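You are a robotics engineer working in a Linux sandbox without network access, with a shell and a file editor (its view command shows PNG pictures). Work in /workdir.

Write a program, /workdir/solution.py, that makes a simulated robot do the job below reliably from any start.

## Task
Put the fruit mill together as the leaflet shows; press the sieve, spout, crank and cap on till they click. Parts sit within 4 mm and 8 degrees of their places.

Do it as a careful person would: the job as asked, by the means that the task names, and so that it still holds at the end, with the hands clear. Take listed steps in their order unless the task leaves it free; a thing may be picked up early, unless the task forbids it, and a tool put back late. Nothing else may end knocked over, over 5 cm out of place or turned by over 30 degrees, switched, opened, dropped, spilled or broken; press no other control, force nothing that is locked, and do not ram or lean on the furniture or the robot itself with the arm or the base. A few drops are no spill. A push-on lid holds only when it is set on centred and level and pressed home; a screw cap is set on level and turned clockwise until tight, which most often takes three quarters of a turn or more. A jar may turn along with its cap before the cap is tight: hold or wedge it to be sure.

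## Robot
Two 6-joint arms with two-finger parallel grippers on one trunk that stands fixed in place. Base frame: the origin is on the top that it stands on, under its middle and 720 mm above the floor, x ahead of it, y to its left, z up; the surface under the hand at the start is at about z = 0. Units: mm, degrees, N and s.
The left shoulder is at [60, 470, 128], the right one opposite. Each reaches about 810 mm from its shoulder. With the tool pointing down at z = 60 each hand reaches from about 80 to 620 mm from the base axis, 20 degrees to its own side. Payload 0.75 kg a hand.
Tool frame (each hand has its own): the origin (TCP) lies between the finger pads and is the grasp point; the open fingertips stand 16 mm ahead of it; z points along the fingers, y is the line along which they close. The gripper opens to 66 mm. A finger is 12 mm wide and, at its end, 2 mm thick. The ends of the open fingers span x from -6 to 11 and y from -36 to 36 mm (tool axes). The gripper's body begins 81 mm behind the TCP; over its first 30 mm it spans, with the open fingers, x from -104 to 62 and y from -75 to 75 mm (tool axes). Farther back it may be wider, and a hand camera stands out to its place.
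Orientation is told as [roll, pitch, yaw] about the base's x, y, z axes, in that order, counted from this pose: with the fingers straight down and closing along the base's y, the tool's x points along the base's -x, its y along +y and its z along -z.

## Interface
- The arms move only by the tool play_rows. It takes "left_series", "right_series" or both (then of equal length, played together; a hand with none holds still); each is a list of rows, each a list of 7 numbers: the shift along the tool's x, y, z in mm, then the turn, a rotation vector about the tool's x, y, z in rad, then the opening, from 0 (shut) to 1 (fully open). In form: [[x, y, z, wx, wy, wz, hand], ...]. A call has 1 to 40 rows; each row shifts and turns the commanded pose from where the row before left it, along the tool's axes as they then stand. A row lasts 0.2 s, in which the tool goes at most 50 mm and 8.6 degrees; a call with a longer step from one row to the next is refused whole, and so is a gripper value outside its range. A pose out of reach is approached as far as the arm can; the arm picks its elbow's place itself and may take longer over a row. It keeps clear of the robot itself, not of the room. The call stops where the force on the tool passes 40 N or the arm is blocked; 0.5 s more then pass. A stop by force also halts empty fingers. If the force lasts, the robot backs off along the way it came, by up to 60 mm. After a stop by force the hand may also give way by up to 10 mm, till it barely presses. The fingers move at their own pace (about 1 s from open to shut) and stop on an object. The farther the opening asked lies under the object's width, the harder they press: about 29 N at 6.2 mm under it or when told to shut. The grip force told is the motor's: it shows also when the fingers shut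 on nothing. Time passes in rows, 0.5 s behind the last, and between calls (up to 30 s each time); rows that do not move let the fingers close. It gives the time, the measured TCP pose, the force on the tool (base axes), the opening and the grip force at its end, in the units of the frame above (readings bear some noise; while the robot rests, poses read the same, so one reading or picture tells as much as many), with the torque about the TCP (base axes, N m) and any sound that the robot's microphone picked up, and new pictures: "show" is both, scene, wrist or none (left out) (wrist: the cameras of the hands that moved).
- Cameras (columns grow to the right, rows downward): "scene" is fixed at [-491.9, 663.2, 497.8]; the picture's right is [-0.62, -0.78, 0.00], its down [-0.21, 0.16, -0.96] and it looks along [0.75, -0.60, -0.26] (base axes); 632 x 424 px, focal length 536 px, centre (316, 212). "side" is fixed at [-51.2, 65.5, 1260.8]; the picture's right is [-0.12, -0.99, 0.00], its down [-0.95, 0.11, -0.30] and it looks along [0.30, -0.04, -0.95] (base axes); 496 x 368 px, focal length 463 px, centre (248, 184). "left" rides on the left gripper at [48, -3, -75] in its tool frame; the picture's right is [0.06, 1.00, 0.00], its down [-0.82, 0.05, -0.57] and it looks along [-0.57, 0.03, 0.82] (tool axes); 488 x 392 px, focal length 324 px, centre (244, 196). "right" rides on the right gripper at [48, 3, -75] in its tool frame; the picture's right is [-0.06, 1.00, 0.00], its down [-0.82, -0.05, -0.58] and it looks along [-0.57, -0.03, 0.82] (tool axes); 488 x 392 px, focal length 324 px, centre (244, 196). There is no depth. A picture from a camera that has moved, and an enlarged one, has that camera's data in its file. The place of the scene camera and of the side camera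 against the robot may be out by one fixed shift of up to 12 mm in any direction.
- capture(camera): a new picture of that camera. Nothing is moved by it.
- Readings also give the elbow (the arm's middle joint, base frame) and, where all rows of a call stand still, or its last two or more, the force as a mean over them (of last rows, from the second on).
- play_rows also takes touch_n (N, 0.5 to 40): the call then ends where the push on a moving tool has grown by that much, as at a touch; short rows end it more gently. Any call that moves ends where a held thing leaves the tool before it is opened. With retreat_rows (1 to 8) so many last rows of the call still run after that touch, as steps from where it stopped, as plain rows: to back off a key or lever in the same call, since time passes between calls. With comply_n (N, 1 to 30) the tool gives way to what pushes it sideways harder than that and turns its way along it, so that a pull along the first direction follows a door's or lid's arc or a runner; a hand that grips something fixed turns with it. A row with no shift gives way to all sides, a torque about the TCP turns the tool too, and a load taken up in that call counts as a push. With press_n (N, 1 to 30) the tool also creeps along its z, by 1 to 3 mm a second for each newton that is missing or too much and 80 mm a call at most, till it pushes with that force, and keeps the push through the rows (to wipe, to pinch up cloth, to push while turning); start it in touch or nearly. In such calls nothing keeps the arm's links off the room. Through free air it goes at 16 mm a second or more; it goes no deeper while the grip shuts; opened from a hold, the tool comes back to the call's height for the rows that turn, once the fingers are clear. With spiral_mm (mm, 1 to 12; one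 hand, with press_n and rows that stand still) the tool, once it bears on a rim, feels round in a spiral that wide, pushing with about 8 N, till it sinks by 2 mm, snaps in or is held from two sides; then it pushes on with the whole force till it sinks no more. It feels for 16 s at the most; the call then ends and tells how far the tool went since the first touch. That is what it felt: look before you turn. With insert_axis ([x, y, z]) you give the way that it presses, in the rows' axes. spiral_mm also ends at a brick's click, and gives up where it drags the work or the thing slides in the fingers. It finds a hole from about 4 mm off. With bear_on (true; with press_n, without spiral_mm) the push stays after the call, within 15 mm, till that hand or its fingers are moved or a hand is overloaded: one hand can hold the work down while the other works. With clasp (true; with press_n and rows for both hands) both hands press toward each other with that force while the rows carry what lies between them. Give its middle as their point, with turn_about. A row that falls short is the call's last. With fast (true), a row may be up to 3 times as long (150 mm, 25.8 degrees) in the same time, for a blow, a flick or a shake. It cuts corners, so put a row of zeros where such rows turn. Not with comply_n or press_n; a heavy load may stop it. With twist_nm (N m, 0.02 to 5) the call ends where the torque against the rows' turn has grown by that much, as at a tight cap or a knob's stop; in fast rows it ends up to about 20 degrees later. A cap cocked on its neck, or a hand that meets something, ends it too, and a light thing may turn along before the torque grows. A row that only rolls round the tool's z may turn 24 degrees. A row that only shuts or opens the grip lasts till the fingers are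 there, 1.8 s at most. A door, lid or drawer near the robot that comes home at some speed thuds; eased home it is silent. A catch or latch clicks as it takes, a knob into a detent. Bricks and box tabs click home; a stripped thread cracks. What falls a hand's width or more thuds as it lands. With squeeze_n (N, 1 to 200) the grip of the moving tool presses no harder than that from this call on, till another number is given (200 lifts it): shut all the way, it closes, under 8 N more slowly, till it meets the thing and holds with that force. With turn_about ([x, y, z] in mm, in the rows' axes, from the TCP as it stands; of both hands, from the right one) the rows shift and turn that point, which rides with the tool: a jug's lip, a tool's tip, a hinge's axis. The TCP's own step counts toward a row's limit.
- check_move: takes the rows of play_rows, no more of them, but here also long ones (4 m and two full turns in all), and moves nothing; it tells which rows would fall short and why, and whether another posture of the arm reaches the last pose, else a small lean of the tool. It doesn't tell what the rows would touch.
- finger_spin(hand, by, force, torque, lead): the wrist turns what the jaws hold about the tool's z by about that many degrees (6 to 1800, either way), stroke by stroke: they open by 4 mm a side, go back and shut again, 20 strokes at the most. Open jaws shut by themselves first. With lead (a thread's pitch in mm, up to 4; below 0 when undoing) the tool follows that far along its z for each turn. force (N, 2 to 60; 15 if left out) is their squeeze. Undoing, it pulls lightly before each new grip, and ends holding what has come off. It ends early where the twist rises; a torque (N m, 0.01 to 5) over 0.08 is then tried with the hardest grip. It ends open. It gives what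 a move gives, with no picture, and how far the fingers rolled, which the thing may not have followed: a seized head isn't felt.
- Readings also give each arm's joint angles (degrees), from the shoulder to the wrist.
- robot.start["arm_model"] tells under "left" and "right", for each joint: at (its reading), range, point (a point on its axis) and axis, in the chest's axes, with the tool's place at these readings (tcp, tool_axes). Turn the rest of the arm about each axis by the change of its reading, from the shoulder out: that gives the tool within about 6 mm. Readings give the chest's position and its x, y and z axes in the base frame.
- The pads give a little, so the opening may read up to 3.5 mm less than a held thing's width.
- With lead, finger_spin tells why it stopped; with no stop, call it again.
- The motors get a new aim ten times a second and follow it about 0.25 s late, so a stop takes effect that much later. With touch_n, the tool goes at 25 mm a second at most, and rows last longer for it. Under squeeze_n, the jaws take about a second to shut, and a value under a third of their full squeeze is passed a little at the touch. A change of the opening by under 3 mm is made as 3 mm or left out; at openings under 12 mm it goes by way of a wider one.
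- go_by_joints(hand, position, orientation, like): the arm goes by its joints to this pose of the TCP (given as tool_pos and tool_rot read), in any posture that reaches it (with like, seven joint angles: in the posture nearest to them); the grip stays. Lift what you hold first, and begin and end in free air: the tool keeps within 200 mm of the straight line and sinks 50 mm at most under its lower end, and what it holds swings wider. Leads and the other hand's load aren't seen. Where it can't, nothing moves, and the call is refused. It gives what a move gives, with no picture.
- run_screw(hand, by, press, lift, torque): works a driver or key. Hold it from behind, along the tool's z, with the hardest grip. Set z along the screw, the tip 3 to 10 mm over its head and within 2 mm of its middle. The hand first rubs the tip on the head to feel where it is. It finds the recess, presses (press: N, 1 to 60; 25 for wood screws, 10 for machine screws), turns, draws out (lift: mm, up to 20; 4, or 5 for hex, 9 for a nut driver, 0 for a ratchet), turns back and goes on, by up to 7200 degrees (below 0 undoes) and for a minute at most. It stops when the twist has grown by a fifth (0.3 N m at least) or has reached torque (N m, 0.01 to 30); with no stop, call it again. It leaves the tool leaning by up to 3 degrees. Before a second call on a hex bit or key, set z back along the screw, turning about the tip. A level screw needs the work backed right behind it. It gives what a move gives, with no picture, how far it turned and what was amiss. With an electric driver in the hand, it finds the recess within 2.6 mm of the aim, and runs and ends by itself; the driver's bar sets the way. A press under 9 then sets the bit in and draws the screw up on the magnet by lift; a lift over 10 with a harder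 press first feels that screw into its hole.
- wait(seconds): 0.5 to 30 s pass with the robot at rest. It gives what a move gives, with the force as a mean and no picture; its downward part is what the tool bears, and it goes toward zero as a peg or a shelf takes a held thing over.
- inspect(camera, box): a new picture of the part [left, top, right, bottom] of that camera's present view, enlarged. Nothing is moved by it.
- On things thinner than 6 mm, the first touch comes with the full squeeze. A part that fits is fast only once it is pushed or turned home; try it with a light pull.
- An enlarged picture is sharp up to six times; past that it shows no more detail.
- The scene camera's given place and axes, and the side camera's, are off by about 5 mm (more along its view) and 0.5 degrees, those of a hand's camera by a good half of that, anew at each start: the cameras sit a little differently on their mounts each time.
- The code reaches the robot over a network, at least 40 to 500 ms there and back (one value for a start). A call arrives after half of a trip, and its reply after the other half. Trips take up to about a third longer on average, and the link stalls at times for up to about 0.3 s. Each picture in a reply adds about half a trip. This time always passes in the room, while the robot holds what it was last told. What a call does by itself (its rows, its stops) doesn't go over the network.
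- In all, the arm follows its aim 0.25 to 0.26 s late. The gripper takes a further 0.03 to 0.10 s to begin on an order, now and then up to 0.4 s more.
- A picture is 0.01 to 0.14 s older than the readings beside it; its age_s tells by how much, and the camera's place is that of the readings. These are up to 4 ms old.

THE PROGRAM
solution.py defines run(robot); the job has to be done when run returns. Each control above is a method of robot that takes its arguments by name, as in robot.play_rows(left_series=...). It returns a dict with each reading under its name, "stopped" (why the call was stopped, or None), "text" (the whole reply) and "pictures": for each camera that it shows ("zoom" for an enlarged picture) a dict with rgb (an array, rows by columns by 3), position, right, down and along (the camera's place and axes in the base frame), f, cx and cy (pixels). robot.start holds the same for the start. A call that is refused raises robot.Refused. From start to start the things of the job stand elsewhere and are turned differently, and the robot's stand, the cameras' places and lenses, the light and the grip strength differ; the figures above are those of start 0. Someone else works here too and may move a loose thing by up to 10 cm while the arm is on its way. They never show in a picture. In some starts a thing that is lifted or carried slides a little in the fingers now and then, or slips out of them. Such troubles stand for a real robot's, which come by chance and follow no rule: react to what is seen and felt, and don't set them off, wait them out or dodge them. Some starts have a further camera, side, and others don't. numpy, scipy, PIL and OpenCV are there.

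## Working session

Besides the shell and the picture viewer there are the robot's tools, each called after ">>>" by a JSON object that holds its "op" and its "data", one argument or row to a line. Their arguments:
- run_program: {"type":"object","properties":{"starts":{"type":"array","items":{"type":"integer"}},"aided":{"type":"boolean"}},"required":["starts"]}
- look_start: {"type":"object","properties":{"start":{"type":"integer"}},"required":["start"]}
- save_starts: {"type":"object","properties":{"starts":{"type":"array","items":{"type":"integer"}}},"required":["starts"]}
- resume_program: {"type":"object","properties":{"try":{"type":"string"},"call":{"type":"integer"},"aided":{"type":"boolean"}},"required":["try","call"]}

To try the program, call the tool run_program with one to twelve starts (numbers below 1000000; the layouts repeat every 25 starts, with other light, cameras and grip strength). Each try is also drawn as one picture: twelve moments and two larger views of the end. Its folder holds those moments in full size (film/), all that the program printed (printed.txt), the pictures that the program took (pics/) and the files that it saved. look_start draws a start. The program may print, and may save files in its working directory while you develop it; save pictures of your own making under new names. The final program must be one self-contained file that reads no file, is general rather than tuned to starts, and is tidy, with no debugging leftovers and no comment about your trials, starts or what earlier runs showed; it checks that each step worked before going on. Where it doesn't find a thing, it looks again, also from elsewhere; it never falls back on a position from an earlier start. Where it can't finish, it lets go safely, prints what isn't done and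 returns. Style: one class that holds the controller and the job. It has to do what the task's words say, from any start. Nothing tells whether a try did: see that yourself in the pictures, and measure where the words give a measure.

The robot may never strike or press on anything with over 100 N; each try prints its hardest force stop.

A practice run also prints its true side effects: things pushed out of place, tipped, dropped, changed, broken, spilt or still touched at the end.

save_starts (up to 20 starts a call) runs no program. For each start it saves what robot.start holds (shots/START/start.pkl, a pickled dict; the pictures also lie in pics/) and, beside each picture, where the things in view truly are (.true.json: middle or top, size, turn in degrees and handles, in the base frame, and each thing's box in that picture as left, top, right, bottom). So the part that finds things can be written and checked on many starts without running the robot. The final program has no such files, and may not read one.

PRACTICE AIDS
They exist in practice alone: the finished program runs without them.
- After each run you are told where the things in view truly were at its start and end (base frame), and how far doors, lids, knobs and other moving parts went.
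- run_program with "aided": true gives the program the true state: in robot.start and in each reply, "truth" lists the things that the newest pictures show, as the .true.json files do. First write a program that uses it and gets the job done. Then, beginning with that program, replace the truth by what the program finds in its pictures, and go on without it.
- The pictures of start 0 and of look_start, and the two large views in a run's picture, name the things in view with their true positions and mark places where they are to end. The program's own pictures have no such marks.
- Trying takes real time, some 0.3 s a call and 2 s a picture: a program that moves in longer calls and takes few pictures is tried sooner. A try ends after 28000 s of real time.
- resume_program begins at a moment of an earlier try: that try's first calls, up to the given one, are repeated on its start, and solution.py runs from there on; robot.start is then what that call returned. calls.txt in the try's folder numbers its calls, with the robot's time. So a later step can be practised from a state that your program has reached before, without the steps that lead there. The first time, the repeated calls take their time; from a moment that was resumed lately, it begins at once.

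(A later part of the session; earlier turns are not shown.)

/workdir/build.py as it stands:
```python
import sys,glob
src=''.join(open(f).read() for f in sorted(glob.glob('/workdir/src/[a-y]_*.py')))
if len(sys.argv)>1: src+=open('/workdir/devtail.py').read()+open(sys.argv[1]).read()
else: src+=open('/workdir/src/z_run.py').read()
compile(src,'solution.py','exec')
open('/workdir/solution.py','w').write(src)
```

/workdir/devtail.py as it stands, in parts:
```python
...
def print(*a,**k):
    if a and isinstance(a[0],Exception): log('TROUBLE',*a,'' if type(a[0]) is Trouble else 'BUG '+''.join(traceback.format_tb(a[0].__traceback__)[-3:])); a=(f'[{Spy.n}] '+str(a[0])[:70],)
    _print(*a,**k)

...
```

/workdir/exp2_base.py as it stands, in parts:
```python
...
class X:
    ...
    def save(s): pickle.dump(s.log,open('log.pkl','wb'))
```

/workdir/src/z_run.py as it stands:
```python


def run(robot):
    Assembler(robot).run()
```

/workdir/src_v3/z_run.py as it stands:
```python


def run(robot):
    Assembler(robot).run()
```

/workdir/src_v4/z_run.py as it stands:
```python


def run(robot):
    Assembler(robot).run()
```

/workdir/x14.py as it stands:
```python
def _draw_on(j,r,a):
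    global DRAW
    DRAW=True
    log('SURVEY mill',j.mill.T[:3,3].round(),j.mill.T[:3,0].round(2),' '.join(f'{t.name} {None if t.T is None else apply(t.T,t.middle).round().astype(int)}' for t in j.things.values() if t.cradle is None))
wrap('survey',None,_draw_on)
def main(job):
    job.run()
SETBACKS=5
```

>>> {"op": "run_program", "data": {
  "starts": [200,201,205,207,212,218]
}}

```text
start 200: the program ran to its end; ended at 982 s after 437 calls; force stops 0; side effects: none; picture: runs/054_start200/film.png
truly, at the start (base frame, mm): pulp bowl middle [463.0, -277.0, 24.0], turned 107.0 degrees; peel cup middle [222.0, -488.0, 26.0], turned -63.0 degrees; auger middle [173.0, -11.0, 40.0], turned -88.0 degrees; mill seal middle [332.0, 85.0, 40.0], turned -5.0 degrees; brass collar middle [324.0, 29.0, 40.0], turned -117.0 degrees; hopper middle [584.0, -547.0, 37.0], turned -8.0 degrees; pusher middle [186.0, -245.0, 49.0], turned 77.0 degrees; cone sieve middle [246.0, 49.0, 40.0], turned 96.0 degrees; peel spout middle [259.0, -51.0, 40.0], turned 96.0 degrees; crank middle [386.0, -38.0, 41.0], turned 8.0 degrees; crank cap middle [402.0, 49.0, 40.0], turned 101.0 degrees; leaflet middle [634.0, 502.0, 133.0], turned -90.0 degrees; press handle middle [415.0, 312.0, 17.0], turned -90.0 degrees; drain disc middle [330.0, 322.0, 13.0], turned -90.0 degrees; washer middle [245.0, 332.0, 19.0], turned -90.0 degrees; cross beam middle [490.0, 272.0, 31.0], turned -90.0 degrees
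truly, at the end (base frame, mm): pulp bowl middle [356.0, -265.0, 32.0], turned 158.0 degrees; peel cup middle [356.0, -342.0, 34.0], turned -3.0 degrees; auger middle [355.0, -206.0, 104.0], turned -180.0 degrees; mill seal middle [355.0, -217.0, 104.0], turned -180.0 degrees; brass collar middle [355.0, -143.0, 104.0], turned 180.0 degrees; hopper middle [354.0, -186.0, 168.0], turned -110.0 degrees; pusher middle [353.0, -186.0, 186.0], turned -173.0 degrees; cone sieve middle [355.0, -264.0, 105.0], turned 3.0 degrees; peel spout middle [355.0, -314.0, 105.0], turned 4.0 degrees; crank middle [355.0, -106.0, 72.0], turned -158.0 degrees; crank cap middle [355.0, -113.0, 104.0], turned 0.0 degrees; washer middle [245.0, 332.0, 19.0], turned -90.0 degrees; hopper holder middle [425.0, -505.0, 11.0], turned -90.0 degrees; drain disc middle [330.0, 322.0, 13.0], turned -90.0 degrees; spindle middle [335.0, 207.0, 65.0], turned -90.0 degrees; press basket middle [295.0, 687.0, 38.0], turned -90.0 degrees
The mill is put together.

start 201: the program ran to its end; ended at 1112 s after 470 calls; force stops 0; side effects: none; picture: runs/054_start201/film.png
truly, at the start (base frame, mm): pulp bowl middle [266.0, -413.0, 24.0], turned 37.0 degrees; peel cup middle [225.0, -215.0, 26.0], turned 86.0 degrees; auger middle [168.0, 90.0, 40.0], turned -99.0 degrees; mill seal middle [343.0, 154.0, 40.0], turned -16.0 degrees; brass collar middle [324.0, 100.0, 40.0], turned -128.0 degrees; hopper middle [431.0, -201.0, 37.0], turned 151.0 degrees; pusher middle [176.0, -283.0, 49.0], turned -174.0 degrees; cone sieve middle [251.0, 135.0, 40.0], turned 85.0 degrees; peel spout middle [245.0, 35.0, 40.0], turned 84.0 degrees; crank middle [372.0, 22.0, 41.0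], turned -4.0 degrees; crank cap middle [405.0, 104.0, 40.0], turned 90.0 degrees; press handle middle [415.0, 362.0, 17.0], turned -90.0 degrees; drain disc middle [330.0, 372.0, 13.0], turned -90.0 degrees; spindle middle [335.0, 257.0, 65.0], turned -90.0 degrees; cross beam middle [490.0, 322.0, 31.0], turned -90.0 degrees; leaflet middle [634.0, 552.0, 133.0], turned -90.0 degrees
truly, at the end (base frame, mm): pulp bowl middle [355.0, -215.0, 32.0], turned -83.0 degrees; peel cup middle [355.0, -291.0, 34.0], turned 116.0 degrees; auger middle [355.0, -156.0, 104.0], turned 180.0 degrees; mill seal middle [355.0, -167.0, 104.0], turned 1.0 degrees; brass collar middle [355.0, -94.0, 104.0], turned -180.0 degrees; hopper middle [356.0, -137.0, 168.0], turned 59.0 degrees; pusher middle [355.0, -136.0, 186.0], turned 165.0 degrees; cone sieve middle [355.0, -214.0, 105.0], turned 176.0 degrees; peel spout middle [355.0, -264.0, 105.0], turned 1.0 degrees; crank middle [354.0, -56.0, 72.0], turned -4.0 degrees; crank cap middle [355.0, -63.0, 104.0], turned -14.0 degrees; washer middle [245.0, 382.0, 19.0], turned -90.0 degrees; spindle middle [335.0, 257.0, 65.0], turned -90.0 degrees; drain disc middle [330.0, 372.0, 13.0], turned -90.0 degrees; hopper holder middle [425.0, -455.0, 11.0], turned -90.0 degrees; press handle middle [415.0, 362.0, 17.0], turned -90.0 degrees
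The mill is put together.

start 205: the program ran to its end; ended at 971 s after 445 calls; force stops 0; side effects: none; picture: runs/054_start205/film.png
truly, at the start (base frame, mm): pulp bowl middle [233.0, -454.0, 24.0], turned 82.0 degrees; peel cup middle [217.0, -299.0, 26.0], turned -94.0 degrees; auger middle [211.0, -65.0, 40.0], turned -81.0 degrees; mill seal middle [357.0, 50.0, 40.0], turned 2.0 degrees; brass collar middle [357.0, -7.0, 40.0], turned -110.0 degrees; hopper middle [440.0, -417.0, 37.0], turned 164.0 degrees; pusher middle [117.0, -349.0, 49.0], turned 148.0 degrees; cone sieve middle [276.0, 4.0, 40.0], turned 103.0 degrees; peel spout middle [301.0, -94.0, 40.0], turned 103.0 degrees; crank middle [426.0, -66.0, 41.0], turned 14.0 degrees; crank cap middle [432.0, 22.0, 40.0], turned 108.0 degrees; leaflet middle [634.0, 452.0, 133.0], turned -90.0 degrees; press basket middle [295.0, 637.0, 38.0], turned -90.0 degrees; juice pan middle [441.0, 652.0, 12.0], turned -90.0 degrees; press handle middle [415.0, 262.0, 17.0], turned -90.0 degrees; drain disc middle [330.0, 272.0, 13.0], turned -90.0 degrees
truly, at the end (base frame, mm): pulp bowl middle [355.0, -314.0, 32.0], turned -76.0 degrees; peel cup middle [354.0, -391.0, 34.0], turned 15.0 degrees; auger middle [355.0, -256.0, 104.0], turned -180.0 degrees; mill seal middle [355.0, -267.0, 104.0], turned -76.0 degrees; brass collar middle [355.0, -194.0, 104.0], turned -180.0 degrees; hopper middle [354.0, -237.0, 168.0], turned 92.0 degrees; pusher middle [353.0, -237.0, 186.0], turned 38.0 degrees; cone sieve middle [355.0, -314.0, 105.0], turned 166.0 degrees; peel spout middle [355.0, -364.0, 105.0], turned 3.0 degrees; crank middle [354.0, -156.0, 72.0],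 turned -3.0 degrees; crank cap middle [355.0, -163.0, 104.0], turned -1.0 degrees; press basket middle [295.0, 637.0, 38.0], turned -90.0 degrees; hopper holder middle [425.0, -555.0, 11.0], turned -90.0 degrees; washer middle [245.0, 282.0, 19.0], turned -90.0 degrees; drain disc middle [330.0, 272.0, 13.0], turned -90.0 degrees; press handle middle [415.0, 262.0, 17.0], turned -90.0 degrees
The mill is put together.

start 207: the program ran to its end; ended at 1140 s after 453 calls; force stops 0; side effects: none; picture: runs/054_start207/film.png
truly, at the start (base frame, mm): pulp bowl middle [220.0, -389.0, 24.0], turned 98.0 degrees; peel cup middle [7.0, -245.0, 26.0], turned -74.0 degrees; auger middle [102.0, 62.0, 40.0], turned -89.0 degrees; mill seal middle [262.0, 156.0, 40.0], turned -6.0 degrees; brass collar middle [253.0, 100.0, 40.0], turned -117.0 degrees; hopper middle [387.0, -207.0, 37.0], turned -109.0 degrees; pusher middle [192.0, -218.0, 49.0], turned -18.0 degrees; cone sieve middle [175.0, 122.0, 40.0], turned 95.0 degrees; peel spout middle [187.0, 21.0, 40.0], turned 95.0 degrees; crank middle [314.0, 32.0, 41.0], turned 7.0 degrees; crank cap middle [332.0, 119.0, 40.0], turned 100.0 degrees; leaflet middle [583.0, 552.0, 133.0], turned -90.0 degrees; press handle middle [365.0, 362.0, 17.0], turned -90.0 degrees; cross beam middle [440.0, 322.0, 31.0], turned -90.0 degrees; drain disc middle [280.0, 372.0, 13.0], turned -90.0 degrees; spindle middle [285.0, 257.0, 65.0], turned -90.0 degrees
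truly, at the end (base frame, mm): pulp bowl middle [305.0, -218.0, 32.0], turned 11.0 degrees; peel cup middle [304.0, -292.0, 34.0], turned -164.0 degrees; auger middle [305.0, -156.0, 104.0], turned 180.0 degrees; mill seal middle [305.0, -166.0, 104.0], turned 0.0 degrees; brass collar middle [305.0, -94.0, 104.0], turned -180.0 degrees; hopper middle [304.0, -136.0, 168.0], turned 48.0 degrees; pusher middle [303.0, -136.0, 186.0], turned 50.0 degrees; cone sieve middle [305.0, -214.0, 105.0], turned 0.0 degrees; peel spout middle [305.0, -264.0, 105.0], turned 1.0 degrees; crank middle [305.0, -56.0, 72.0], turned -105.0 degrees; crank cap middle [305.0, -63.0, 104.0], turned -179.0 degrees; spindle middle [285.0, 257.0, 65.0], turned -90.0 degrees; drain disc middle [280.0, 372.0, 13.0], turned -90.0 degrees; hopper holder middle [375.0, -455.0, 11.0], turned -90.0 degrees; press handle middle [365.0, 362.0, 17.0], turned -90.0 degrees; washer middle [195.0, 382.0, 19.0], turned -90.0 degrees
The mill is put together.

start 212: the program ran to its end; ended at 1056 s after 458 calls; force stops 0; side effects: none; picture: runs/054_start212/film.png
truly, at the start (base frame, mm): pulp bowl middle [393.0, -213.0, 24.0], turned -27.0 degrees; peel cup middle [186.0, -151.0, 26.0], turned -83.0 degrees; auger middle [93.0, 63.0, 40.0], turned -94.0 degrees; mill seal middle [261.0, 142.0, 40.0], turned -11.0 degrees; brass collar middle [248.0, 87.0, 40.0], turned -122.0 degrees; hopper middle [450.0, -463.0, 31.0], turned -143.0 degrees; pusher middle [15.0, -269.0, 49.0], turned -125.0 degrees; cone sieve middle [172.0, 116.0, 40.0], turned 90.0 degrees; peel spout middle [175.0, 15.0, 40.0], turned 90.0 degrees; crank middle [302.0, 15.0, 41.0],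 turned 2.0 degrees; crank cap middle [327.0, 99.0, 40.0], turned 95.0 degrees; drying rack middle [221.0, 66.0, 17.0], turned -88.0 degrees; spindle middle [285.0, 257.0, 65.0], turned -90.0 degrees; leaflet middle [568.0, -169.0, 133.0], turned -90.0 degrees; wing nut middle [200.0, 254.0, 19.0], turned -90.0 degrees; wing nut middle [365.0, 254.0, 19.0], turned -90.0 degrees
truly, at the end (base frame, mm): pulp bowl middle [304.0, -216.0, 32.0], turned -173.0 degrees; peel cup middle [306.0, -292.0, 34.0], turned 31.0 degrees; auger middle [305.0, -155.0, 104.0], turned -180.0 degrees; mill seal middle [305.0, -167.0, 104.0], turned 0.0 degrees; brass collar middle [305.0, -93.0, 104.0], turned -180.0 degrees; hopper middle [304.0, -137.0, 168.0], turned -155.0 degrees; pusher middle [303.0, -136.0, 186.0], turned -155.0 degrees; cone sieve middle [305.0, -214.0, 105.0], turned 0.0 degrees; peel spout middle [305.0, -264.0, 105.0], turned 3.0 degrees; crank middle [305.0, -55.0, 72.0], turned -105.0 degrees; crank cap middle [305.0, -63.0, 104.0], turned -179.0 degrees; hopper holder middle [315.0, -441.0, 11.0], turned -78.0 degrees; spindle middle [285.0, 257.0, 65.0], turned -90.0 degrees; drain disc middle [280.0, 372.0, 13.0], turned -90.0 degrees; press handle middle [365.0, 362.0, 17.0], turned -90.0 degrees; parts board middle [317.0, 322.0, 20.0], turned -90.0 degrees
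The mill is put together.

start 218: the program ran to its end; ended at 998 s after 444 calls; force stops 0; side effects: none; picture: runs/054_start218/film.png
truly, at the start (base frame, mm): pulp bowl middle [152.0, -276.0, 24.0], turned -126.0 degrees; peel cup middle [270.0, -323.0, 26.0], turned 46.0 degrees; auger middle [180.0, -59.0, 40.0], turned -94.0 degrees; mill seal middle [348.0, 21.0, 40.0], turned -11.0 degrees; brass collar middle [334.0, -35.0, 40.0], turned -122.0 degrees; hopper middle [230.0, -578.0, 37.0], turned 61.0 degrees; pusher middle [346.0, -449.0, 57.0], turned 131.0 degrees; cone sieve middle [258.0, -6.0, 40.0], turned 90.0 degrees; peel spout middle [262.0, -107.0, 40.0], turned 90.0 degrees; crank middle [389.0, -107.0, 41.0], turned 2.0 degrees; crank cap middle [414.0, -22.0, 40.0], turned 95.0 degrees; press basket middle [295.0, 587.0, 38.0], turned -90.0 degrees; juice beaker middle [250.0, 677.0, 21.0], turned -90.0 degrees; juice pan middle [441.0, 602.0, 12.0], turned -90.0 degrees; washer middle [245.0, 232.0, 19.0], turned -90.0 degrees; pressing plate middle [365.0, 694.0, 16.0], turned -90.0 degrees
truly, at the end (base frame, mm): pulp bowl middle [356.0, -368.0, 32.0], turned 142.0 degrees; peel cup middle [355.0, -441.0, 34.0], turned -104.0 degrees; auger middle [355.0, -305.0, 104.0], turned -180.0 degrees; mill seal middle [355.0, -316.0, 104.0], turned 180.0 degrees; brass collar middle [355.0, -244.0, 104.0], turned -180.0 degrees; hopper middle [354.0, -286.0, 168.0], turned 24.0 degrees; pusher middle [353.0, -287.0, 186.0], turned 162.0 degrees; cone sieve middle [355.0, -364.0, 105.0], turned 3.0 degrees; peel spout middle [355.0, -414.0, 105.0], turned 5.0 degrees; crank middle [354.0, -206.0,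 72.0], turned -5.0 degrees; crank cap middle [355.0, -213.0, 104.0], turned -162.0 degrees; press basket middle [295.0, 587.0, 38.0], turned -90.0 degrees; hopper holder middle [425.0, -605.0, 11.0], turned -90.0 degrees; juice beaker middle [250.0, 677.0, 21.0], turned -90.0 degrees; juice pan middle [441.0, 602.0, 12.0], turned -90.0 degrees; washer middle [245.0, 232.0, 19.0], turned -90.0 degrees
the right arm was stopped: stopped in row 21 (right hand): the held thing left the tool; the commanded pose is now the measured one
the seal is not in the fingers
The mill is put together.
```

```bash
cd /workdir; cp solution.py final_054.py; cp -r src src_v5; ls runs/054_start218 | head; tail -3 runs/054_start218/calls.txt; grep -n "left the tool" runs/054_start218/calls.txt | head
```

```text
calls.txt
film
film.png
pics
printed.txt
solution.py
442 989.1 s capture
443 996.8 s play_rows
444 998.4 s play_rows
```

View /workdir/runs/054_start218/film.png

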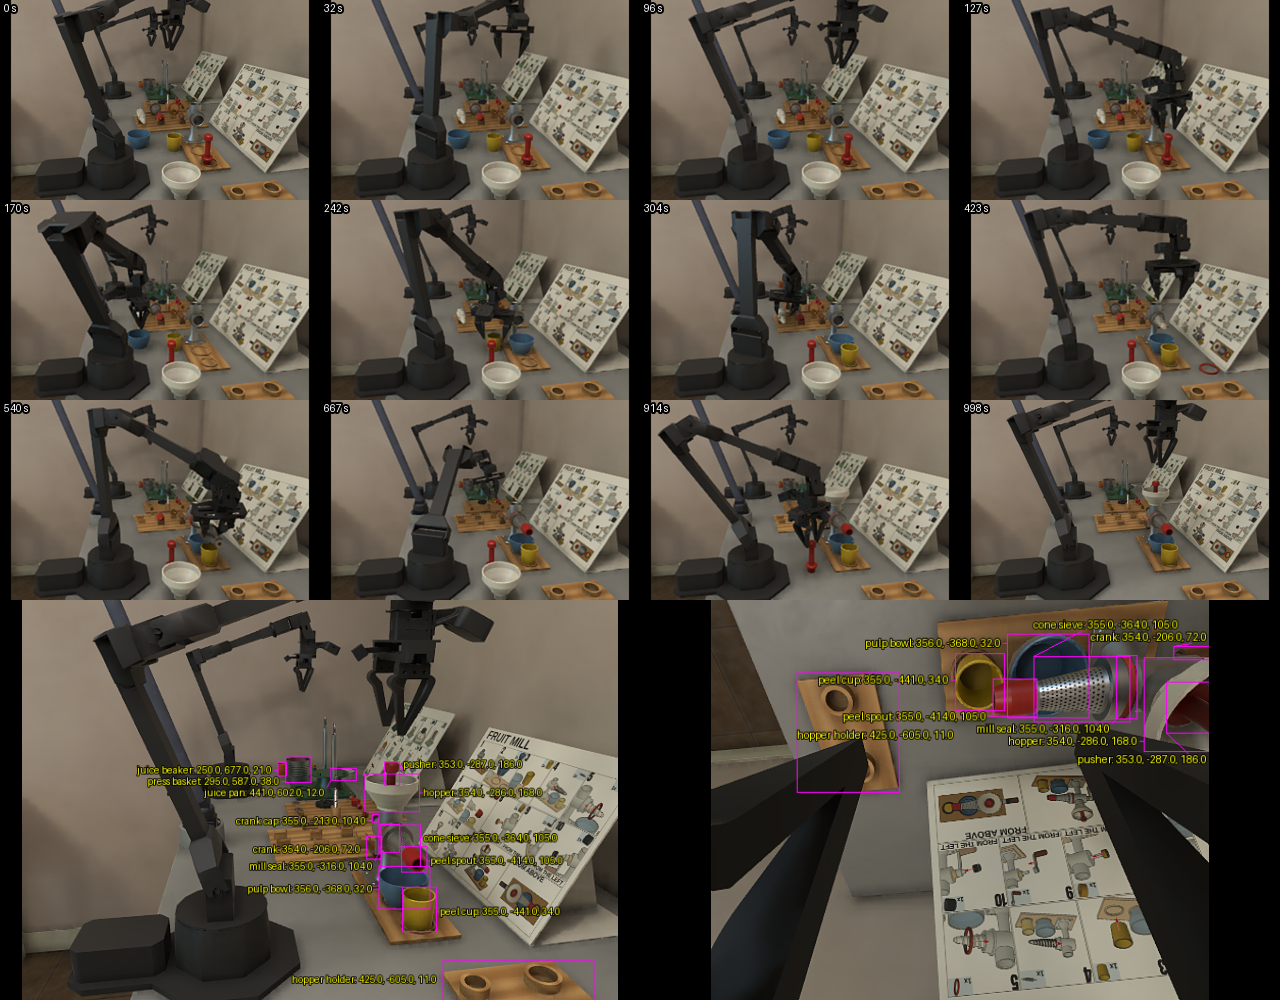

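```bash
cd /workdir; cat raw.py; awk '$2>340 && $2<450' runs/054_start218/calls.txt | tr '\n' ';'; ls runs/054_start218/pics | grep png | sed -n 35,70p | tr '\n' ' '
```

```text
import sys,glob,pickle
from PIL import Image,ImageDraw
# raw.py RUN cols width from to  (raw hand pictures by call number)
run=glob.glob(f'/workdir/runs/{sys.argv[1]}*')[0]; cols,w,a,b=map(int,sys.argv[2:6])
rec=pickle.load(open(run+'/rec.pkl','rb')); caps=[x[0] for x in rec if x[1]=='capture']
fs=sorted((f for f in glob.glob(run+'/pics/*.png') if not f.split('/')[-1].startswith('000')),key=lambda f:int(f.split('/')[-1].split('_')[0]))[-len(caps):]
ims=[]
for n,f in zip(caps,fs):
    if a<=n<=b:
        i=Image.open(f).convert('RGB'); i=i.rotate(180) if 'scene' not in f and 'side' not in f else i
        i=i.resize((w,round(w*i.height/i.width)),Image.LANCZOS); ImageDraw.Draw(i).text((2,2),str(n),fill=(0,255,0)); ims.append(i)
h=max(i.height for i in ims); W=Image.new('RGB',(w*min(cols,len(ims)),h*((len(ims)+cols-1)//cols)))
for k,i in enumerate(ims): W.paste(i,(k%cols*w,k//cols*h))
W.save('/workdir/pics/m.png'); print(W.size)
139 343.8 s play_rows;140 346.4 s play_rows;141 349.0 s play_rows;142 351.1 s play_rows;143 351.2 s capture;144 353.8 s play_rows;145 356.1 s play_rows;146 356.2 s capture;147 359.9 s play_rows;148 361.9 s play_rows;149 364.9 s play_rows;150 367.2 s play_rows;151 367.3 s capture;152 369.4 s play_rows;153 374.9 s play_rows;154 375.0 s capture;155 378.5 s play_rows;156 381.3 s play_rows;157 384.1 s play_rows;158 384.2 s capture;159 387.7 s play_rows;160 390.3 s play_rows;161 392.9 s play_rows;162 395.8 s play_rows;163 398.6 s play_rows;164 401.4 s play_rows;165 404.2 s play_rows;166 409.3 s play_rows;167 409.4 s capture;168 412.5 s play_rows;169 412.6 s capture;170 418.1 s play_rows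;171 419.9 s play_rows;172 420.0 s capture;173 422.7 s play_rows;174 423.6 s go_by_joints;175 428.4 s play_rows;176 428.5 s capture;177 433.1 s play_rows;178 433.3 s capture;179 437.6 s play_rows;180 437.7 s capture;181 443.0 s play_rows;097_right.png 102_right.png 104_right.png 107_right.png 112_right.png 114_right.png 120_right.png 122_right.png 126_right.png 128_right.png 135_right.png 139_right.png 142_right.png 144_right.png 147_right.png 152_right.png 155_right.png 157_right.png 160_right.png 162_right.png 167_right.png 173_right.png 176_right.png 182_right.png 185_right.png 190_right.png 200_right.png 202_right.png 205_right.png 210_right.png 212_right.png 214_right.png 219_right.png 221_right.png 225_right.png 227_right.png 
```

```bash
cd /workdir; cat > raw2.py <<'E'
import sys,glob
from PIL import Image,ImageDraw
# raw2.py RUN cols width from to  (raw hand pictures by call number, from calls.txt)
run=glob.glob(f'/workdir/runs/{sys.argv[1]}*')[0]; cols,w,a,b=map(int,sys.argv[2:6])
caps=[int(l.split()[0]) for l in open(run+'/calls.txt') if 'capture' in l]
fs=sorted((f for f in glob.glob(run+'/pics/*.png') if not f.split('/')[-1].startswith('000')),key=lambda f:int(f.split('/')[-1].split('_')[0]))[-len(caps):]
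ims=[]
for n,f in zip(caps,fs):
    if a<=n<=b:
        i=Image.open(f).convert('RGB'); i=i.rotate(180) if 'scene' not in f and 'side' not in f else i
        i=i.resize((w,round(w*i.height/i.width)),Image.LANCZOS); ImageDraw.Draw(i).text((2,2),str(n),fill=(0,255,0)); ims.append(i)
h=max(i.height for i in ims); W=Image.new('RGB',(w*min(cols,len(ims)),h*((len(ims)+cols-1)//cols)))
for k,i in enumerate(ims): W.paste(i,(k%cols*w,k//cols*h))
W.save('/workdir/pics/m.png'); print(W.size)
E
python3 raw2.py 054_start218 4 340 154 180
```

```text
(1360, 546)
```

View /workdir/pics/m.png

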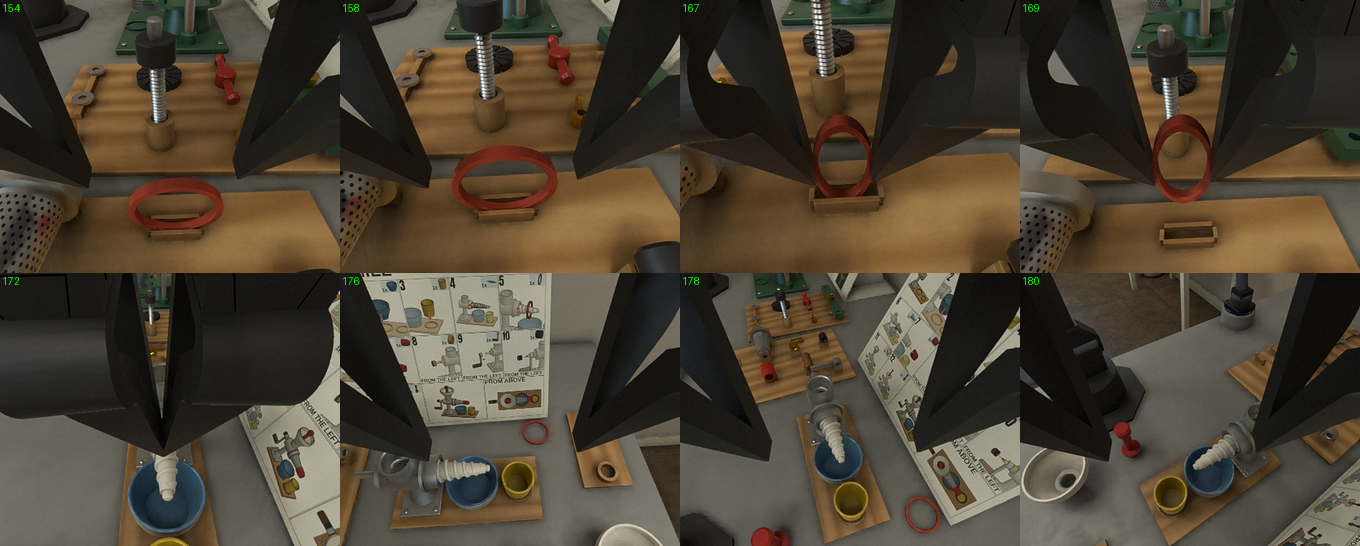

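```bash
cd /workdir; python3 build.py x14.py
```

```text
(no output)
```

>>> {"op": "run_program", "data": {
  "starts": [202,203,204,206,208,209]
}}

```text
start 202: the program ran to its end; ended at 1784 s after 638 calls; force stops 0; side effects: none; picture: runs/055_start202/film.png
truly, at the start (base frame, mm): pulp bowl middle [240.0, -186.0, 24.0], turned 175.0 degrees; peel cup middle [260.0, -396.0, 26.0], turned -135.0 degrees; auger middle [145.0, -4.0, 40.0], turned -85.0 degrees; mill seal middle [298.0, 101.0, 40.0], turned -2.0 degrees; brass collar middle [294.0, 44.0, 40.0], turned -113.0 degrees; hopper middle [524.0, -531.0, 37.0], turned 33.0 degrees; pusher middle [181.0, -358.0, 49.0], turned -162.0 degrees; cone sieve middle [214.0, 61.0, 40.0], turned 99.0 degrees; peel spout middle [233.0, -39.0, 40.0], turned 99.0 degrees; crank middle [359.0, -19.0, 41.0], turned 11.0 degrees; crank cap middle [371.0, 69.0, 40.0], turned 104.0 degrees; leaflet middle [634.0, 502.0, 133.0], turned -90.0 degrees; press handle middle [415.0, 312.0, 17.0], turned -90.0 degrees; drain disc middle [330.0, 322.0, 13.0], turned -90.0 degrees; hopper holder middle [425.0, -505.0, 11.0], turned -90.0 degrees; washer middle [245.0, 332.0, 19.0], turned -90.0 degrees
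truly, at the end (base frame, mm): pulp bowl middle [353.0, -266.0, 32.0], turned 92.0 degrees; peel cup middle [354.0, -342.0, 34.0], turned -12.0 degrees; auger middle [355.0, -206.0, 104.0], turned -180.0 degrees; mill seal middle [355.0, -217.0, 104.0], turned 0.0 degrees; brass collar middle [355.0, -144.0, 104.0], turned -180.0 degrees; hopper middle [355.0, -185.0, 168.0], turned -12.0 degrees; pusher middle [365.0, -163.0, 191.0], turned 169.0 degrees; cone sieve middle [355.0, -264.0, 105.0], turned 0.0 degrees; peel spout middle [355.0, -314.0, 105.0], turned 1.0 degrees; crank middle [358.0, -106.0, 72.0], turned -179.0 degrees; crank cap middle [355.0, -113.0, 104.0], turned 0.0 degrees; washer middle [245.0, 332.0, 19.0], turned -90.0 degrees; drain disc middle [330.0, 322.0, 13.0], turned -90.0 degrees; hopper holder middle [425.0, -505.0, 11.0], turned -90.0 degrees; spindle middle [335.0, 207.0, 65.0], turned -90.0 degrees; press basket middle [295.0, 687.0, 38.0], turned -90.0 degrees
[76] the cup is not where it was seen
[433] the pusher is not where it was seen
[486] the pusher is nowhere to be seen
[531] the pusher is nowhere to be seen
[583] the pusher is nowhere to be seen
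[635] the pusher is nowhere to be seen
Not done: pusher
calls 638 real 1175

start 203: the program ran to its end; ended at 924 s after 393 calls; force stops 0; side effects: none; picture: runs/055_start203/film.png
truly, at the start (base frame, mm): pulp bowl middle [134.0, -261.0, 24.0], turned -14.0 degrees; peel cup middle [249.0, -198.0, 26.0], turned 95.0 degrees; auger middle [217.0, 22.0, 40.0], turned -94.0 degrees; mill seal middle [385.0, 101.0, 40.0], turned -11.0 degrees; brass collar middle [371.0, 46.0, 40.0], turned -122.0 degrees; hopper middle [414.0, -481.0, 45.0], turned -53.0 degrees; pusher middle [457.0, -374.0, 49.0], turned 165.0 degrees; cone sieve middle [295.0, 74.0, 40.0], turned 90.0 degrees; peel spout middle [298.0, -26.0, 40.0], turned 90.0 degrees; crank middle [426.0, -27.0, 41.0], turned 2.0 degrees; crank cap middle [451.0, 58.0, 40.0], turned 95.0 degrees; washer middle [245.0, 332.0, 19.0], turned -90.0 degrees; drain disc middle [330.0, 322.0, 13.0], turned -90.0 degrees; spindle middle [335.0, 207.0, 65.0], turned -90.0 degrees; press basket middle [295.0, 687.0, 38.0], turned -90.0 degrees; press handle middle [415.0, 312.0, 17.0], turned -90.0 degrees
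truly, at the end (base frame, mm): pulp bowl middle [353.0, -267.0, 32.0], turned -117.0 degrees; peel cup middle [355.0, -342.0, 34.0], turned 135.0 degrees; auger middle [355.0, -205.0, 104.0], turned 180.0 degrees; mill seal middle [355.0, -217.0, 104.0], turned 1.0 degrees; brass collar middle [355.0, -143.0, 104.0], turned 180.0 degrees; hopper middle [355.0, -187.0, 168.0], turned -42.0 degrees; pusher middle [356.0, -187.0, 186.0], turned -55.0 degrees; cone sieve middle [355.0, -264.0, 105.0], turned 2.0 degrees; peel spout middle [355.0, -314.0, 105.0], turned 2.0 degrees; crank middle [354.0, -106.0, 72.0], turned -6.0 degrees; crank cap middle [355.0, -113.0, 104.0], turned -180.0 degrees; washer middle [245.0, 332.0, 19.0], turned -90.0 degrees; hopper holder middle [416.0, -501.0, 11.0], turned -114.0 degrees; drain disc middle [330.0, 322.0, 13.0], turned -90.0 degrees; spindle middle [335.0, 207.0, 65.0], turned -90.0 degrees; press handle middle [415.0, 312.0, 17.0], turned -90.0 degrees
The mill is put together.
calls 393 real 632

start 204: the program ran to its end; ended at 1034 s after 452 calls; force stops 0; side effects: none; picture: runs/055_start204/film.png
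truly, at the start (base frame, mm): pulp bowl middle [256.0, -447.0, 24.0], turned 40.0 degrees; peel cup middle [472.0, -374.0, 26.0], turned -40.0 degrees; auger middle [228.0, 12.0, 40.0], turned -100.0 degrees; mill seal middle [404.0, 73.0, 40.0], turned -17.0 degrees; brass collar middle [385.0, 19.0, 40.0], turned -129.0 degrees; hopper middle [206.0, -304.0, 37.0], turned -111.0 degrees; pusher middle [490.0, -277.0, 49.0], turned 127.0 degrees; cone sieve middle [312.0, 56.0, 40.0], turned 84.0 degrees; peel spout middle [304.0, -45.0, 40.0], turned 84.0 degrees; crank middle [431.0, -59.0, 41.0], turned -4.0 degrees; crank cap middle [465.0, 23.0, 40.0], turned 89.0 degrees; leaflet middle [634.0, 502.0, 133.0], turned -90.0 degrees; press handle middle [415.0, 312.0, 17.0], turned -90.0 degrees; drain disc middle [330.0, 322.0, 13.0], turned -90.0 degrees; washer middle [245.0, 332.0, 19.0], turned -90.0 degrees; cross beam middle [490.0, 272.0, 31.0], turned -90.0 degrees
truly, at the end (base frame, mm): pulp bowl middle [355.0, -267.0, 32.0], turned -115.0 degrees; peel cup middle [355.0, -342.0, 34.0], turned 129.0 degrees; auger middle [355.0, -206.0, 104.0], turned 180.0 degrees; mill seal middle [355.0, -217.0, 104.0], turned 2.0 degrees; brass collar middle [355.0, -144.0, 104.0], turned 180.0 degrees; hopper middle [356.0, -187.0, 168.0], turned 168.0 degrees; pusher middle [355.0, -188.0, 186.0], turned 47.0 degrees; cone sieve middle [355.0, -264.0, 105.0], turned 178.0 degrees; peel spout middle [355.0, -314.0, 105.0], turned 1.0 degrees; crank middle [354.0, -106.0, 72.0], turned -6.0 degrees; crank cap middle [355.0, -113.0, 104.0], turned -1.0 degrees; washer middle [245.0, 332.0, 19.0], turned -90.0 degrees; hopper holder middle [425.0, -505.0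, 11.0], turned -90.0 degrees; drain disc middle [330.0, 322.0, 13.0], turned -90.0 degrees; spindle middle [335.0, 207.0, 65.0], turned -90.0 degrees; press handle middle [415.0, 312.0, 17.0], turned -90.0 degrees
[74] the cup is not where it was seen
The mill is put together.
calls 452 real 681

start 206: the program ran to its end; ended at 1164 s after 443 calls; force stops 0; side effects: none; picture: runs/055_start206/film.png
truly, at the start (base frame, mm): pulp bowl middle [406.0, -321.0, 24.0], turned 169.0 degrees; peel cup middle [59.0, -235.0, 26.0], turned -69.0 degrees; auger middle [168.0, 68.0, 40.0], turned -90.0 degrees; mill seal middle [330.0, 159.0, 40.0], turned -7.0 degrees; brass collar middle [320.0, 103.0, 40.0], turned -119.0 degrees; hopper middle [167.0, -273.0, 37.0], turned 12.0 degrees; pusher middle [219.0, -395.0, 49.0], turned -164.0 degrees; cone sieve middle [243.0, 126.0, 40.0], turned 94.0 degrees; peel spout middle [252.0, 26.0, 40.0], turned 94.0 degrees; crank middle [380.0, 34.0, 41.0], turned 6.0 degrees; crank cap middle [399.0, 120.0, 40.0], turned 99.0 degrees; drying rack middle [295.0, 80.0, 17.0], turned -84.0 degrees; hopper holder middle [375.0, -455.0, 11.0], turned -90.0 degrees; spindle middle [285.0, 257.0, 65.0], turned -90.0 degrees; wing nut middle [365.0, 254.0, 19.0], turned -90.0 degrees; wing nut middle [200.0, 254.0, 19.0], turned -90.0 degrees
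truly, at the end (base frame, mm): pulp bowl middle [305.0, -214.0, 32.0], turned -100.0 degrees; peel cup middle [305.0, -293.0, 34.0], turned 69.0 degrees; auger middle [305.0, -156.0, 104.0], turned -180.0 degrees; mill seal middle [305.0, -167.0, 104.0], turned -106.0 degrees; brass collar middle [305.0, -94.0, 104.0], turned -179.0 degrees; hopper middle [305.0, -137.0, 168.0], turned -44.0 degrees; pusher middle [305.0, -137.0, 186.0], turned 86.0 degrees; cone sieve middle [305.0, -214.0, 105.0], turned 1.0 degrees; peel spout middle [305.0, -264.0, 105.0], turned 1.0 degrees; crank middle [303.0, -56.0, 72.0], turned -1.0 degrees; crank cap middle [305.0, -63.0, 104.0], turned -179.0 degrees; spindle middle [285.0, 257.0, 65.0], turned -90.0 degrees; drain disc middle [280.0, 372.0, 13.0], turned -90.0 degrees; hopper holder middle [375.0, -455.0, 11.0], turned -90.0 degrees; press handle middle [365.0, 362.0, 17.0], turned -90.0 degrees; washer middle [195.0, 382.0, 19.0], turned -90.0 degrees
The mill is put together.
calls 443 real 733

start 208: the program ran to its end; ended at 969 s after 429 calls; force stops 0; side effects: none; picture: runs/055_start208/film.png
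truly, at the start (base frame, mm): pulp bowl middle [161.0, -105.0, 24.0], turned 173.0 degrees; peel cup middle [365.0, -363.0, 26.0], turned -72.0 degrees; auger middle [116.0, 65.0, 40.0], turned -93.0 degrees; mill seal middle [282.0, 148.0, 40.0], turned -10.0 degrees; brass collar middle [269.0, 92.0, 40.0], turned -121.0 degrees; hopper middle [403.0, -251.0, 31.0], turned 80.0 degrees; pusher middle [185.0, -303.0, 49.0], turned 49.0 degrees; cone sieve middle [193.0, 120.0, 40.0], turned 91.0 degrees; peel spout middle [198.0, 19.0, 40.0], turned 91.0 degrees; crank middle [325.0, 21.0, 41.0], turned 3.0 degrees; crank cap middle [349.0, 106.0, 40.0], turned 97.0 degrees; drying rack middle [243.0, 71.0, 17.0], turned -87.0 degrees; spindle middle [285.0, 257.0, 65.0], turned -90.0 degrees; leaflet middle [557.0, -168.0, 133.0], turned -91.0 degrees; wing nut middle [365.0, 254.0, 19.0], turned -90.0 degrees; wing nut middle [200.0, 254.0, 19.0], turned -90.0 degrees
truly, at the end (base frame, mm): pulp bowl middle [304.0, -215.0, 32.0], turned -12.0 degrees; peel cup middle [305.0, -291.0, 34.0], turned 78.0 degrees; auger middle [305.0, -156.0, 104.0], turned 180.0 degrees; mill seal middle [305.0, -167.0, 104.0], turned 5.0 degrees; brass collar middle [305.0, -94.0, 104.0], turned -180.0 degrees; hopper middle [304.0, -136.0, 168.0], turned -140.0 degrees; pusher middle [303.0, -136.0, 186.0], turned -111.0 degrees; cone sieve middle [305.0, -214.0, 105.0], turned 0.0 degrees; peel spout middle [305.0, -264.0, 105.0], turned 5.0 degrees; crank middle [304.0, -56.0, 72.0], turned -2.0 degrees; crank cap middle [305.0, -63.0, 104.0], turned -180.0 degrees; spindle middle [285.0, 257.0, 65.0], turned -90.0 degrees; drain disc middle [280.0, 372.0, 13.0],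 turned -90.0 degrees; hopper holder middle [375.0, -455.0, 11.0], turned -90.0 degrees; press handle middle [365.0, 362.0, 17.0], turned -90.0 degrees; washer middle [195.0, 382.0, 19.0], turned -90.0 degrees
The mill is put together.
calls 429 real 651

start 209: the program ran to its end; ended at 1054 s after 469 calls; force stops 0; side effects: none; picture: runs/055_start209/film.png
truly, at the start (base frame, mm): pulp bowl middle [234.0, -467.0, 24.0], turned 5.0 degrees; peel cup middle [230.0, -308.0, 26.0], turned -66.0 degrees; auger middle [209.0, 21.0, 40.0], turned -90.0 degrees; mill seal middle [371.0, 111.0, 40.0], turned -7.0 degrees; brass collar middle [362.0, 55.0, 40.0], turned -119.0 degrees; hopper middle [475.0, -291.0, 31.0], turned -50.0 degrees; pusher middle [451.0, -434.0, 49.0], turned 101.0 degrees; cone sieve middle [284.0, 78.0, 40.0], turned 94.0 degrees; peel spout middle [294.0, -22.0, 40.0], turned 94.0 degrees; crank middle [421.0, -14.0, 41.0], turned 6.0 degrees; crank cap middle [440.0, 72.0, 40.0], turned 99.0 degrees; washer middle [245.0, 332.0, 19.0], turned -90.0 degrees; drain disc middle [330.0, 322.0, 13.0], turned -90.0 degrees; spindle middle [335.0, 207.0, 65.0], turned -90.0 degrees; press handle middle [415.0, 312.0, 17.0], turned -90.0 degrees; press basket middle [295.0, 687.0, 38.0], turned -90.0 degrees
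truly, at the end (base frame, mm): pulp bowl middle [354.0, -267.0, 32.0], turned -117.0 degrees; peel cup middle [355.0, -342.0, 34.0], turned 114.0 degrees; auger middle [355.0, -206.0, 104.0], turned -180.0 degrees; mill seal middle [355.0, -217.0, 104.0], turned -83.0 degrees; brass collar middle [355.0, -144.0, 104.0], turned 180.0 degrees; hopper middle [354.0, -186.0, 168.0], turned -18.0 degrees; pusher middle [354.0, -187.0, 186.0], turned 32.0 degrees; cone sieve middle [355.0, -264.0, 105.0], turned 2.0 degrees; peel spout middle [355.0, -314.0, 105.0], turned 1.0 degrees; crank middle [356.0, -106.0, 72.0], turned -176.0 degrees; crank cap middle [355.0, -113.0, 104.0], turned -179.0 degrees; washer middle [245.0, 332.0, 19.0], turned -90.0 degrees; hopper holder middle [425.0, -505.0, 11.0], turned -90.0 degrees; drain disc middle [330.0, 322.0, 13.0], turned -90.0 degrees; spindle middle [335.0, 207.0, 65.0], turned -90.0 degrees; press handle middle [415.0, 312.0, 17.0], turned -90.0 degrees
The mill is put together.
calls 469 real 696
```

```bash
cd /workdir; cat lg.sh; ./lg.sh 055_start202 zzz 408 450 170 | head -120
```

```text
#!/bin/bash
# lg.sh RUN(e.g. 037_start100 or 036) [grep -v pattern] [from] [to] [width]
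cat runs/$1*/log.txt | sed 's/array//g; s/-0\. / 0. /g; s/  */ /g; s/\[ /[/g; s/ \]/]/g; s/\. / /g; s/\.\]/]/g' | grep -v "${2:-XXXX}" | awk -v a=${3:-0} -v b=${4:-99999} '{n=substr($1,2,length($1)-2)+0; if (substr($1,1,1)!="[" || (n>=a && n<=b)) print}' | cut -c1-${5:-200}
[408] grip 42.6 -> 43.0 0.1
[410] match pusher 0.56 192 [3.7 -2.8 1.3] [0.4 0.1 0]
[410] tint pusher 0.95
[412] approach 1.0/-3.4 0.1/0.3
[413] match pusher 0.56 211 [0.4 0.3 0.5] [-0.1 -0.1 0]
[413] tint pusher 0.92
[414] approach 0.3/0.7
[415] grip 0 -> 24.5 31.1
[416] match pusher 0.51 214 [-0.1 1.8 -0.1] [0 0.2 0]
[416] tint pusher 0.92
[418] match pusher 0.51 214 [0 0 -0] [0 0 0]
[418] tint pusher 0.91
[418] PUT pusher final
[420] match pusher 0.52 213 [-0.1 -0.1 -0.1] [-0.1 0.1 0]
[420] tint pusher 0.87
[420] match mill 0.35 84 [0.7 -0.1 0] [0 -0.1 0.1]
[420] match hopper 0.55 274 [0.4 -0.8 -0.1] [0 0 0]
[420] to go 89.0
[422] approach 1.8/-0.1 0.8/0.7
[423] match pusher 0.5 213 [0 0 0] [0 0 0]
[423] tint pusher 0.84
[423] match mill 0.29 79 [0.4 -1 0.5] [-0.1 0 0]
[423] match hopper 0.55 268 [0.6 0.1 -0.5] [0.1 0 0]
[423] to go 77.0
[426] approach 0.7/-0.5 1.0/-0.3 0.2/-0.5
[428] match pusher 0.51 214 [0 0 0.1] [0 0 -0]
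[428] tint pusher 0.87
[428] match mill 0.35 74 [0.6 0.3 -0.5] [0 0 0]
[428] match hopper 0.51 255 [0.3 -1 0.3] [-0.2 0 0]
[428] to go 62.2
[428] engaged 68 at [0 0 62.2] rot [0 -0.2 0.1] aim [3.2 -4.9 7.4] F [-9 9 7] gap 24.5
[429] seated at [0.2 -0.4 23.2] rot [2.7 2.7 0.3] aim [3 -0.9 -18.2] F [-6 4 22] gap 24.5
[430] grip 31.6 -> 31.5 0.1
[432] grip 66.0 -> 66.1 0.0
[433] match mill 0.38 109 [0.6 0.2 -0.1] [0 0 0.1]
[433] match pusher 0.04 188 [0.7 -0.4 0] [-1.3 -0.6 -0.1]
[433] tint pusher 0.56
[433] TROUBLE the pusher is not where it was seen 
[433] checkpoint trouble433
[433] FIND AGAIN pusher [353.76 -185.31 209.62]
[435] match mill 0.44 493 [0.4 0.8 -0.8] [0 0.3 0]
[435] RESTATE [0 -1.4 2.1 0.2 -1.6 -0.1] False
[436] restated [-0.1 -0.7 0.3 0.1 0 -0.1]
[438] match mill 0.61 164 [0.1 -0.4 1.7] [0.1 0 0.1]
[440] match mill 0.46 146 [1.7 0.4 0.5] [-0.1 0.2 -0.1]
[440] match pusher 0.11 575 [3.8 -0.7 -1.7] [0.3 1.4 0]
[440] match pusher 0.1 210 [-2.6 -10.4 -0.3] [0.1 -0.2 0]
[440] match pusher 0.08 273 [4.8 15 1.7] [1 0.5 0.2]
[440] match pusher 0.12 90 [5.3 1.8 0.1] [0 0 -0]
[440] match pusher 0.07 32 [17.1 -0.2 0.4] [0 0.1 -1.5]
[440] match pusher 0.1 349 [4.4 16.5 0.3] [0 -0.1 -3.4]
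[440] match pusher 0.09 298 [17.9 8 0.2] [0.2 -0.1 5.2]
[440] match pusher 0.16 183 [6.7 -7 -1] [0.1 0.4 0]
[440] match pusher 0.26 34 [11.8 -3.9 0.1] [0 0 -0]
[440] match pusher 0.09 488 [16.6 15.9 -2] [-1.2 -0.4 0]
[440] match pusher 0.15 252 [2.1 -4.3 10.2] [-1.5 -0.7 -0.1]
[440] match pusher 0.17 229 [-0.5 -3.1 7.4] [-1.2 1.7 0]
[440] match pusher 0.12 192 [-7.6 -4.3 -8.6] [3 -11.5 -2.8]
[440] match pusher 0.11 180 [10.6 1.9 -0.6] [-1.1 8.6 2.2]
[440] match pusher 0.11 320 [-5.7 8.9 -3.9] [1.4 1.6 0]
[440] match pusher 0.12 288 [6.9 0.7 -0.8] [2.4 -4 -1.5]
[440] match pusher 0.11 204 [6.9 10.3 -1.9] [-1.9 0.8 0.2]
[440] match pusher 0.19 201 [-2 3.8 -6.3] [1.8 1.2 0]
[440] match pusher 0.18 213 [-5.7 -5 4.2] [-5.6 10.1 -1]
[440] match pusher 0.17 213 [-3.2 -1.5 -1.4] [-2.4 4.9 -0.8]
[440] match pusher 0.16 173 [-2.7 -12 -4.1] [0 2.6 0.5]
[440] match pusher 0.14 227 [5.5 10.9 -2.2] [0 4.5 0.9]
[442] match mill 0.48 461 [0.1 0.6 0.2] [-0.2 0.1 0]
[444] match mill 0.53 511 [-0.3 0 0.5] [0 -0.1 0]
[446] match mill 0.48 381 [0.7 -0.2 0.7] [-0.2 0.1 -0.1]
[446] match pusher 0.07 206 [-8.9 -3.1 0.4] [-0.2 0.4 0]
[446] match pusher 0.12 327 [7.3 8.4 0.8] [0 1 -0]
[446] match pusher 0.04 611 [2 4.6 -1.1] [0.1 -0.2 0]
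[446] match pusher 0.08 439 [-4.4 8.1 -0.4] [0 -0.1 2]
[446] match pusher 0.05 453 [1.2 0.1 0.1] [-0.1 0.1 1.3]
[446] match pusher 0.08 493 [-6.2 -1.2 0.8] [0 -0.2 0.3]
[446] match pusher 0.07 473 [-10.4 -0.2 0.4] [-0.8 0.2 0.1]
[446] match pusher 0.1 415 [-7.1 -6.4 -1.3] [0.1 0.3 0]
[446] match pusher 0.08 312 [-8 -5.6 2] [1.3 1.4 0.1]
[446] match pusher 0.05 517 [-5.6 -0.5 -6.7] [-1.3 -0.7 0.1]
[446] match pusher 0.07 580 [-10.1 -1.3 -3.1] [0.8 4.9 0.6]
[446] match pusher 0.07 546 [6.4 4.3 1.7] [-0.5 -3.8 -1.1]
[446] match pusher 0.08 536 [-1 -5.4 0.9] [-2.4 -1.3 -1.2]
[446] match pusher 0.07 305 [1.5 -0.1 1.2] [3 0.1 -0.6]
[446] match pusher 0.08 305 [0 0 0] [0 0 0]
[446] match pusher 0.09 596 [2.4 -7.3 1.1] [-2.4 -4.1 -4.2]
[446] match pusher 0.1 541 [4.5 4.5 5.3] [0.6 -2.7 1.8]
[446] match pusher 0.08 685 [3.1 -5.8 -1.8] [-1.7 -0.3 -0.2]
[446] match pusher 0.05 687 [6.1 5.4 -1.2] [0.1 -0.3 0.1]
[446] match pusher 0.08 717 [-0.2 -0.8 -3] [-0.4 -0.9 0.2]
[446] match pusher 0.08 706 [0.1 0 -0.8] [-0.1 -0.4 0]
```

```bash
cd /workdir; python3 raw.py 055_start202 4 340 410 446
```

```text
(1360, 1092)
```

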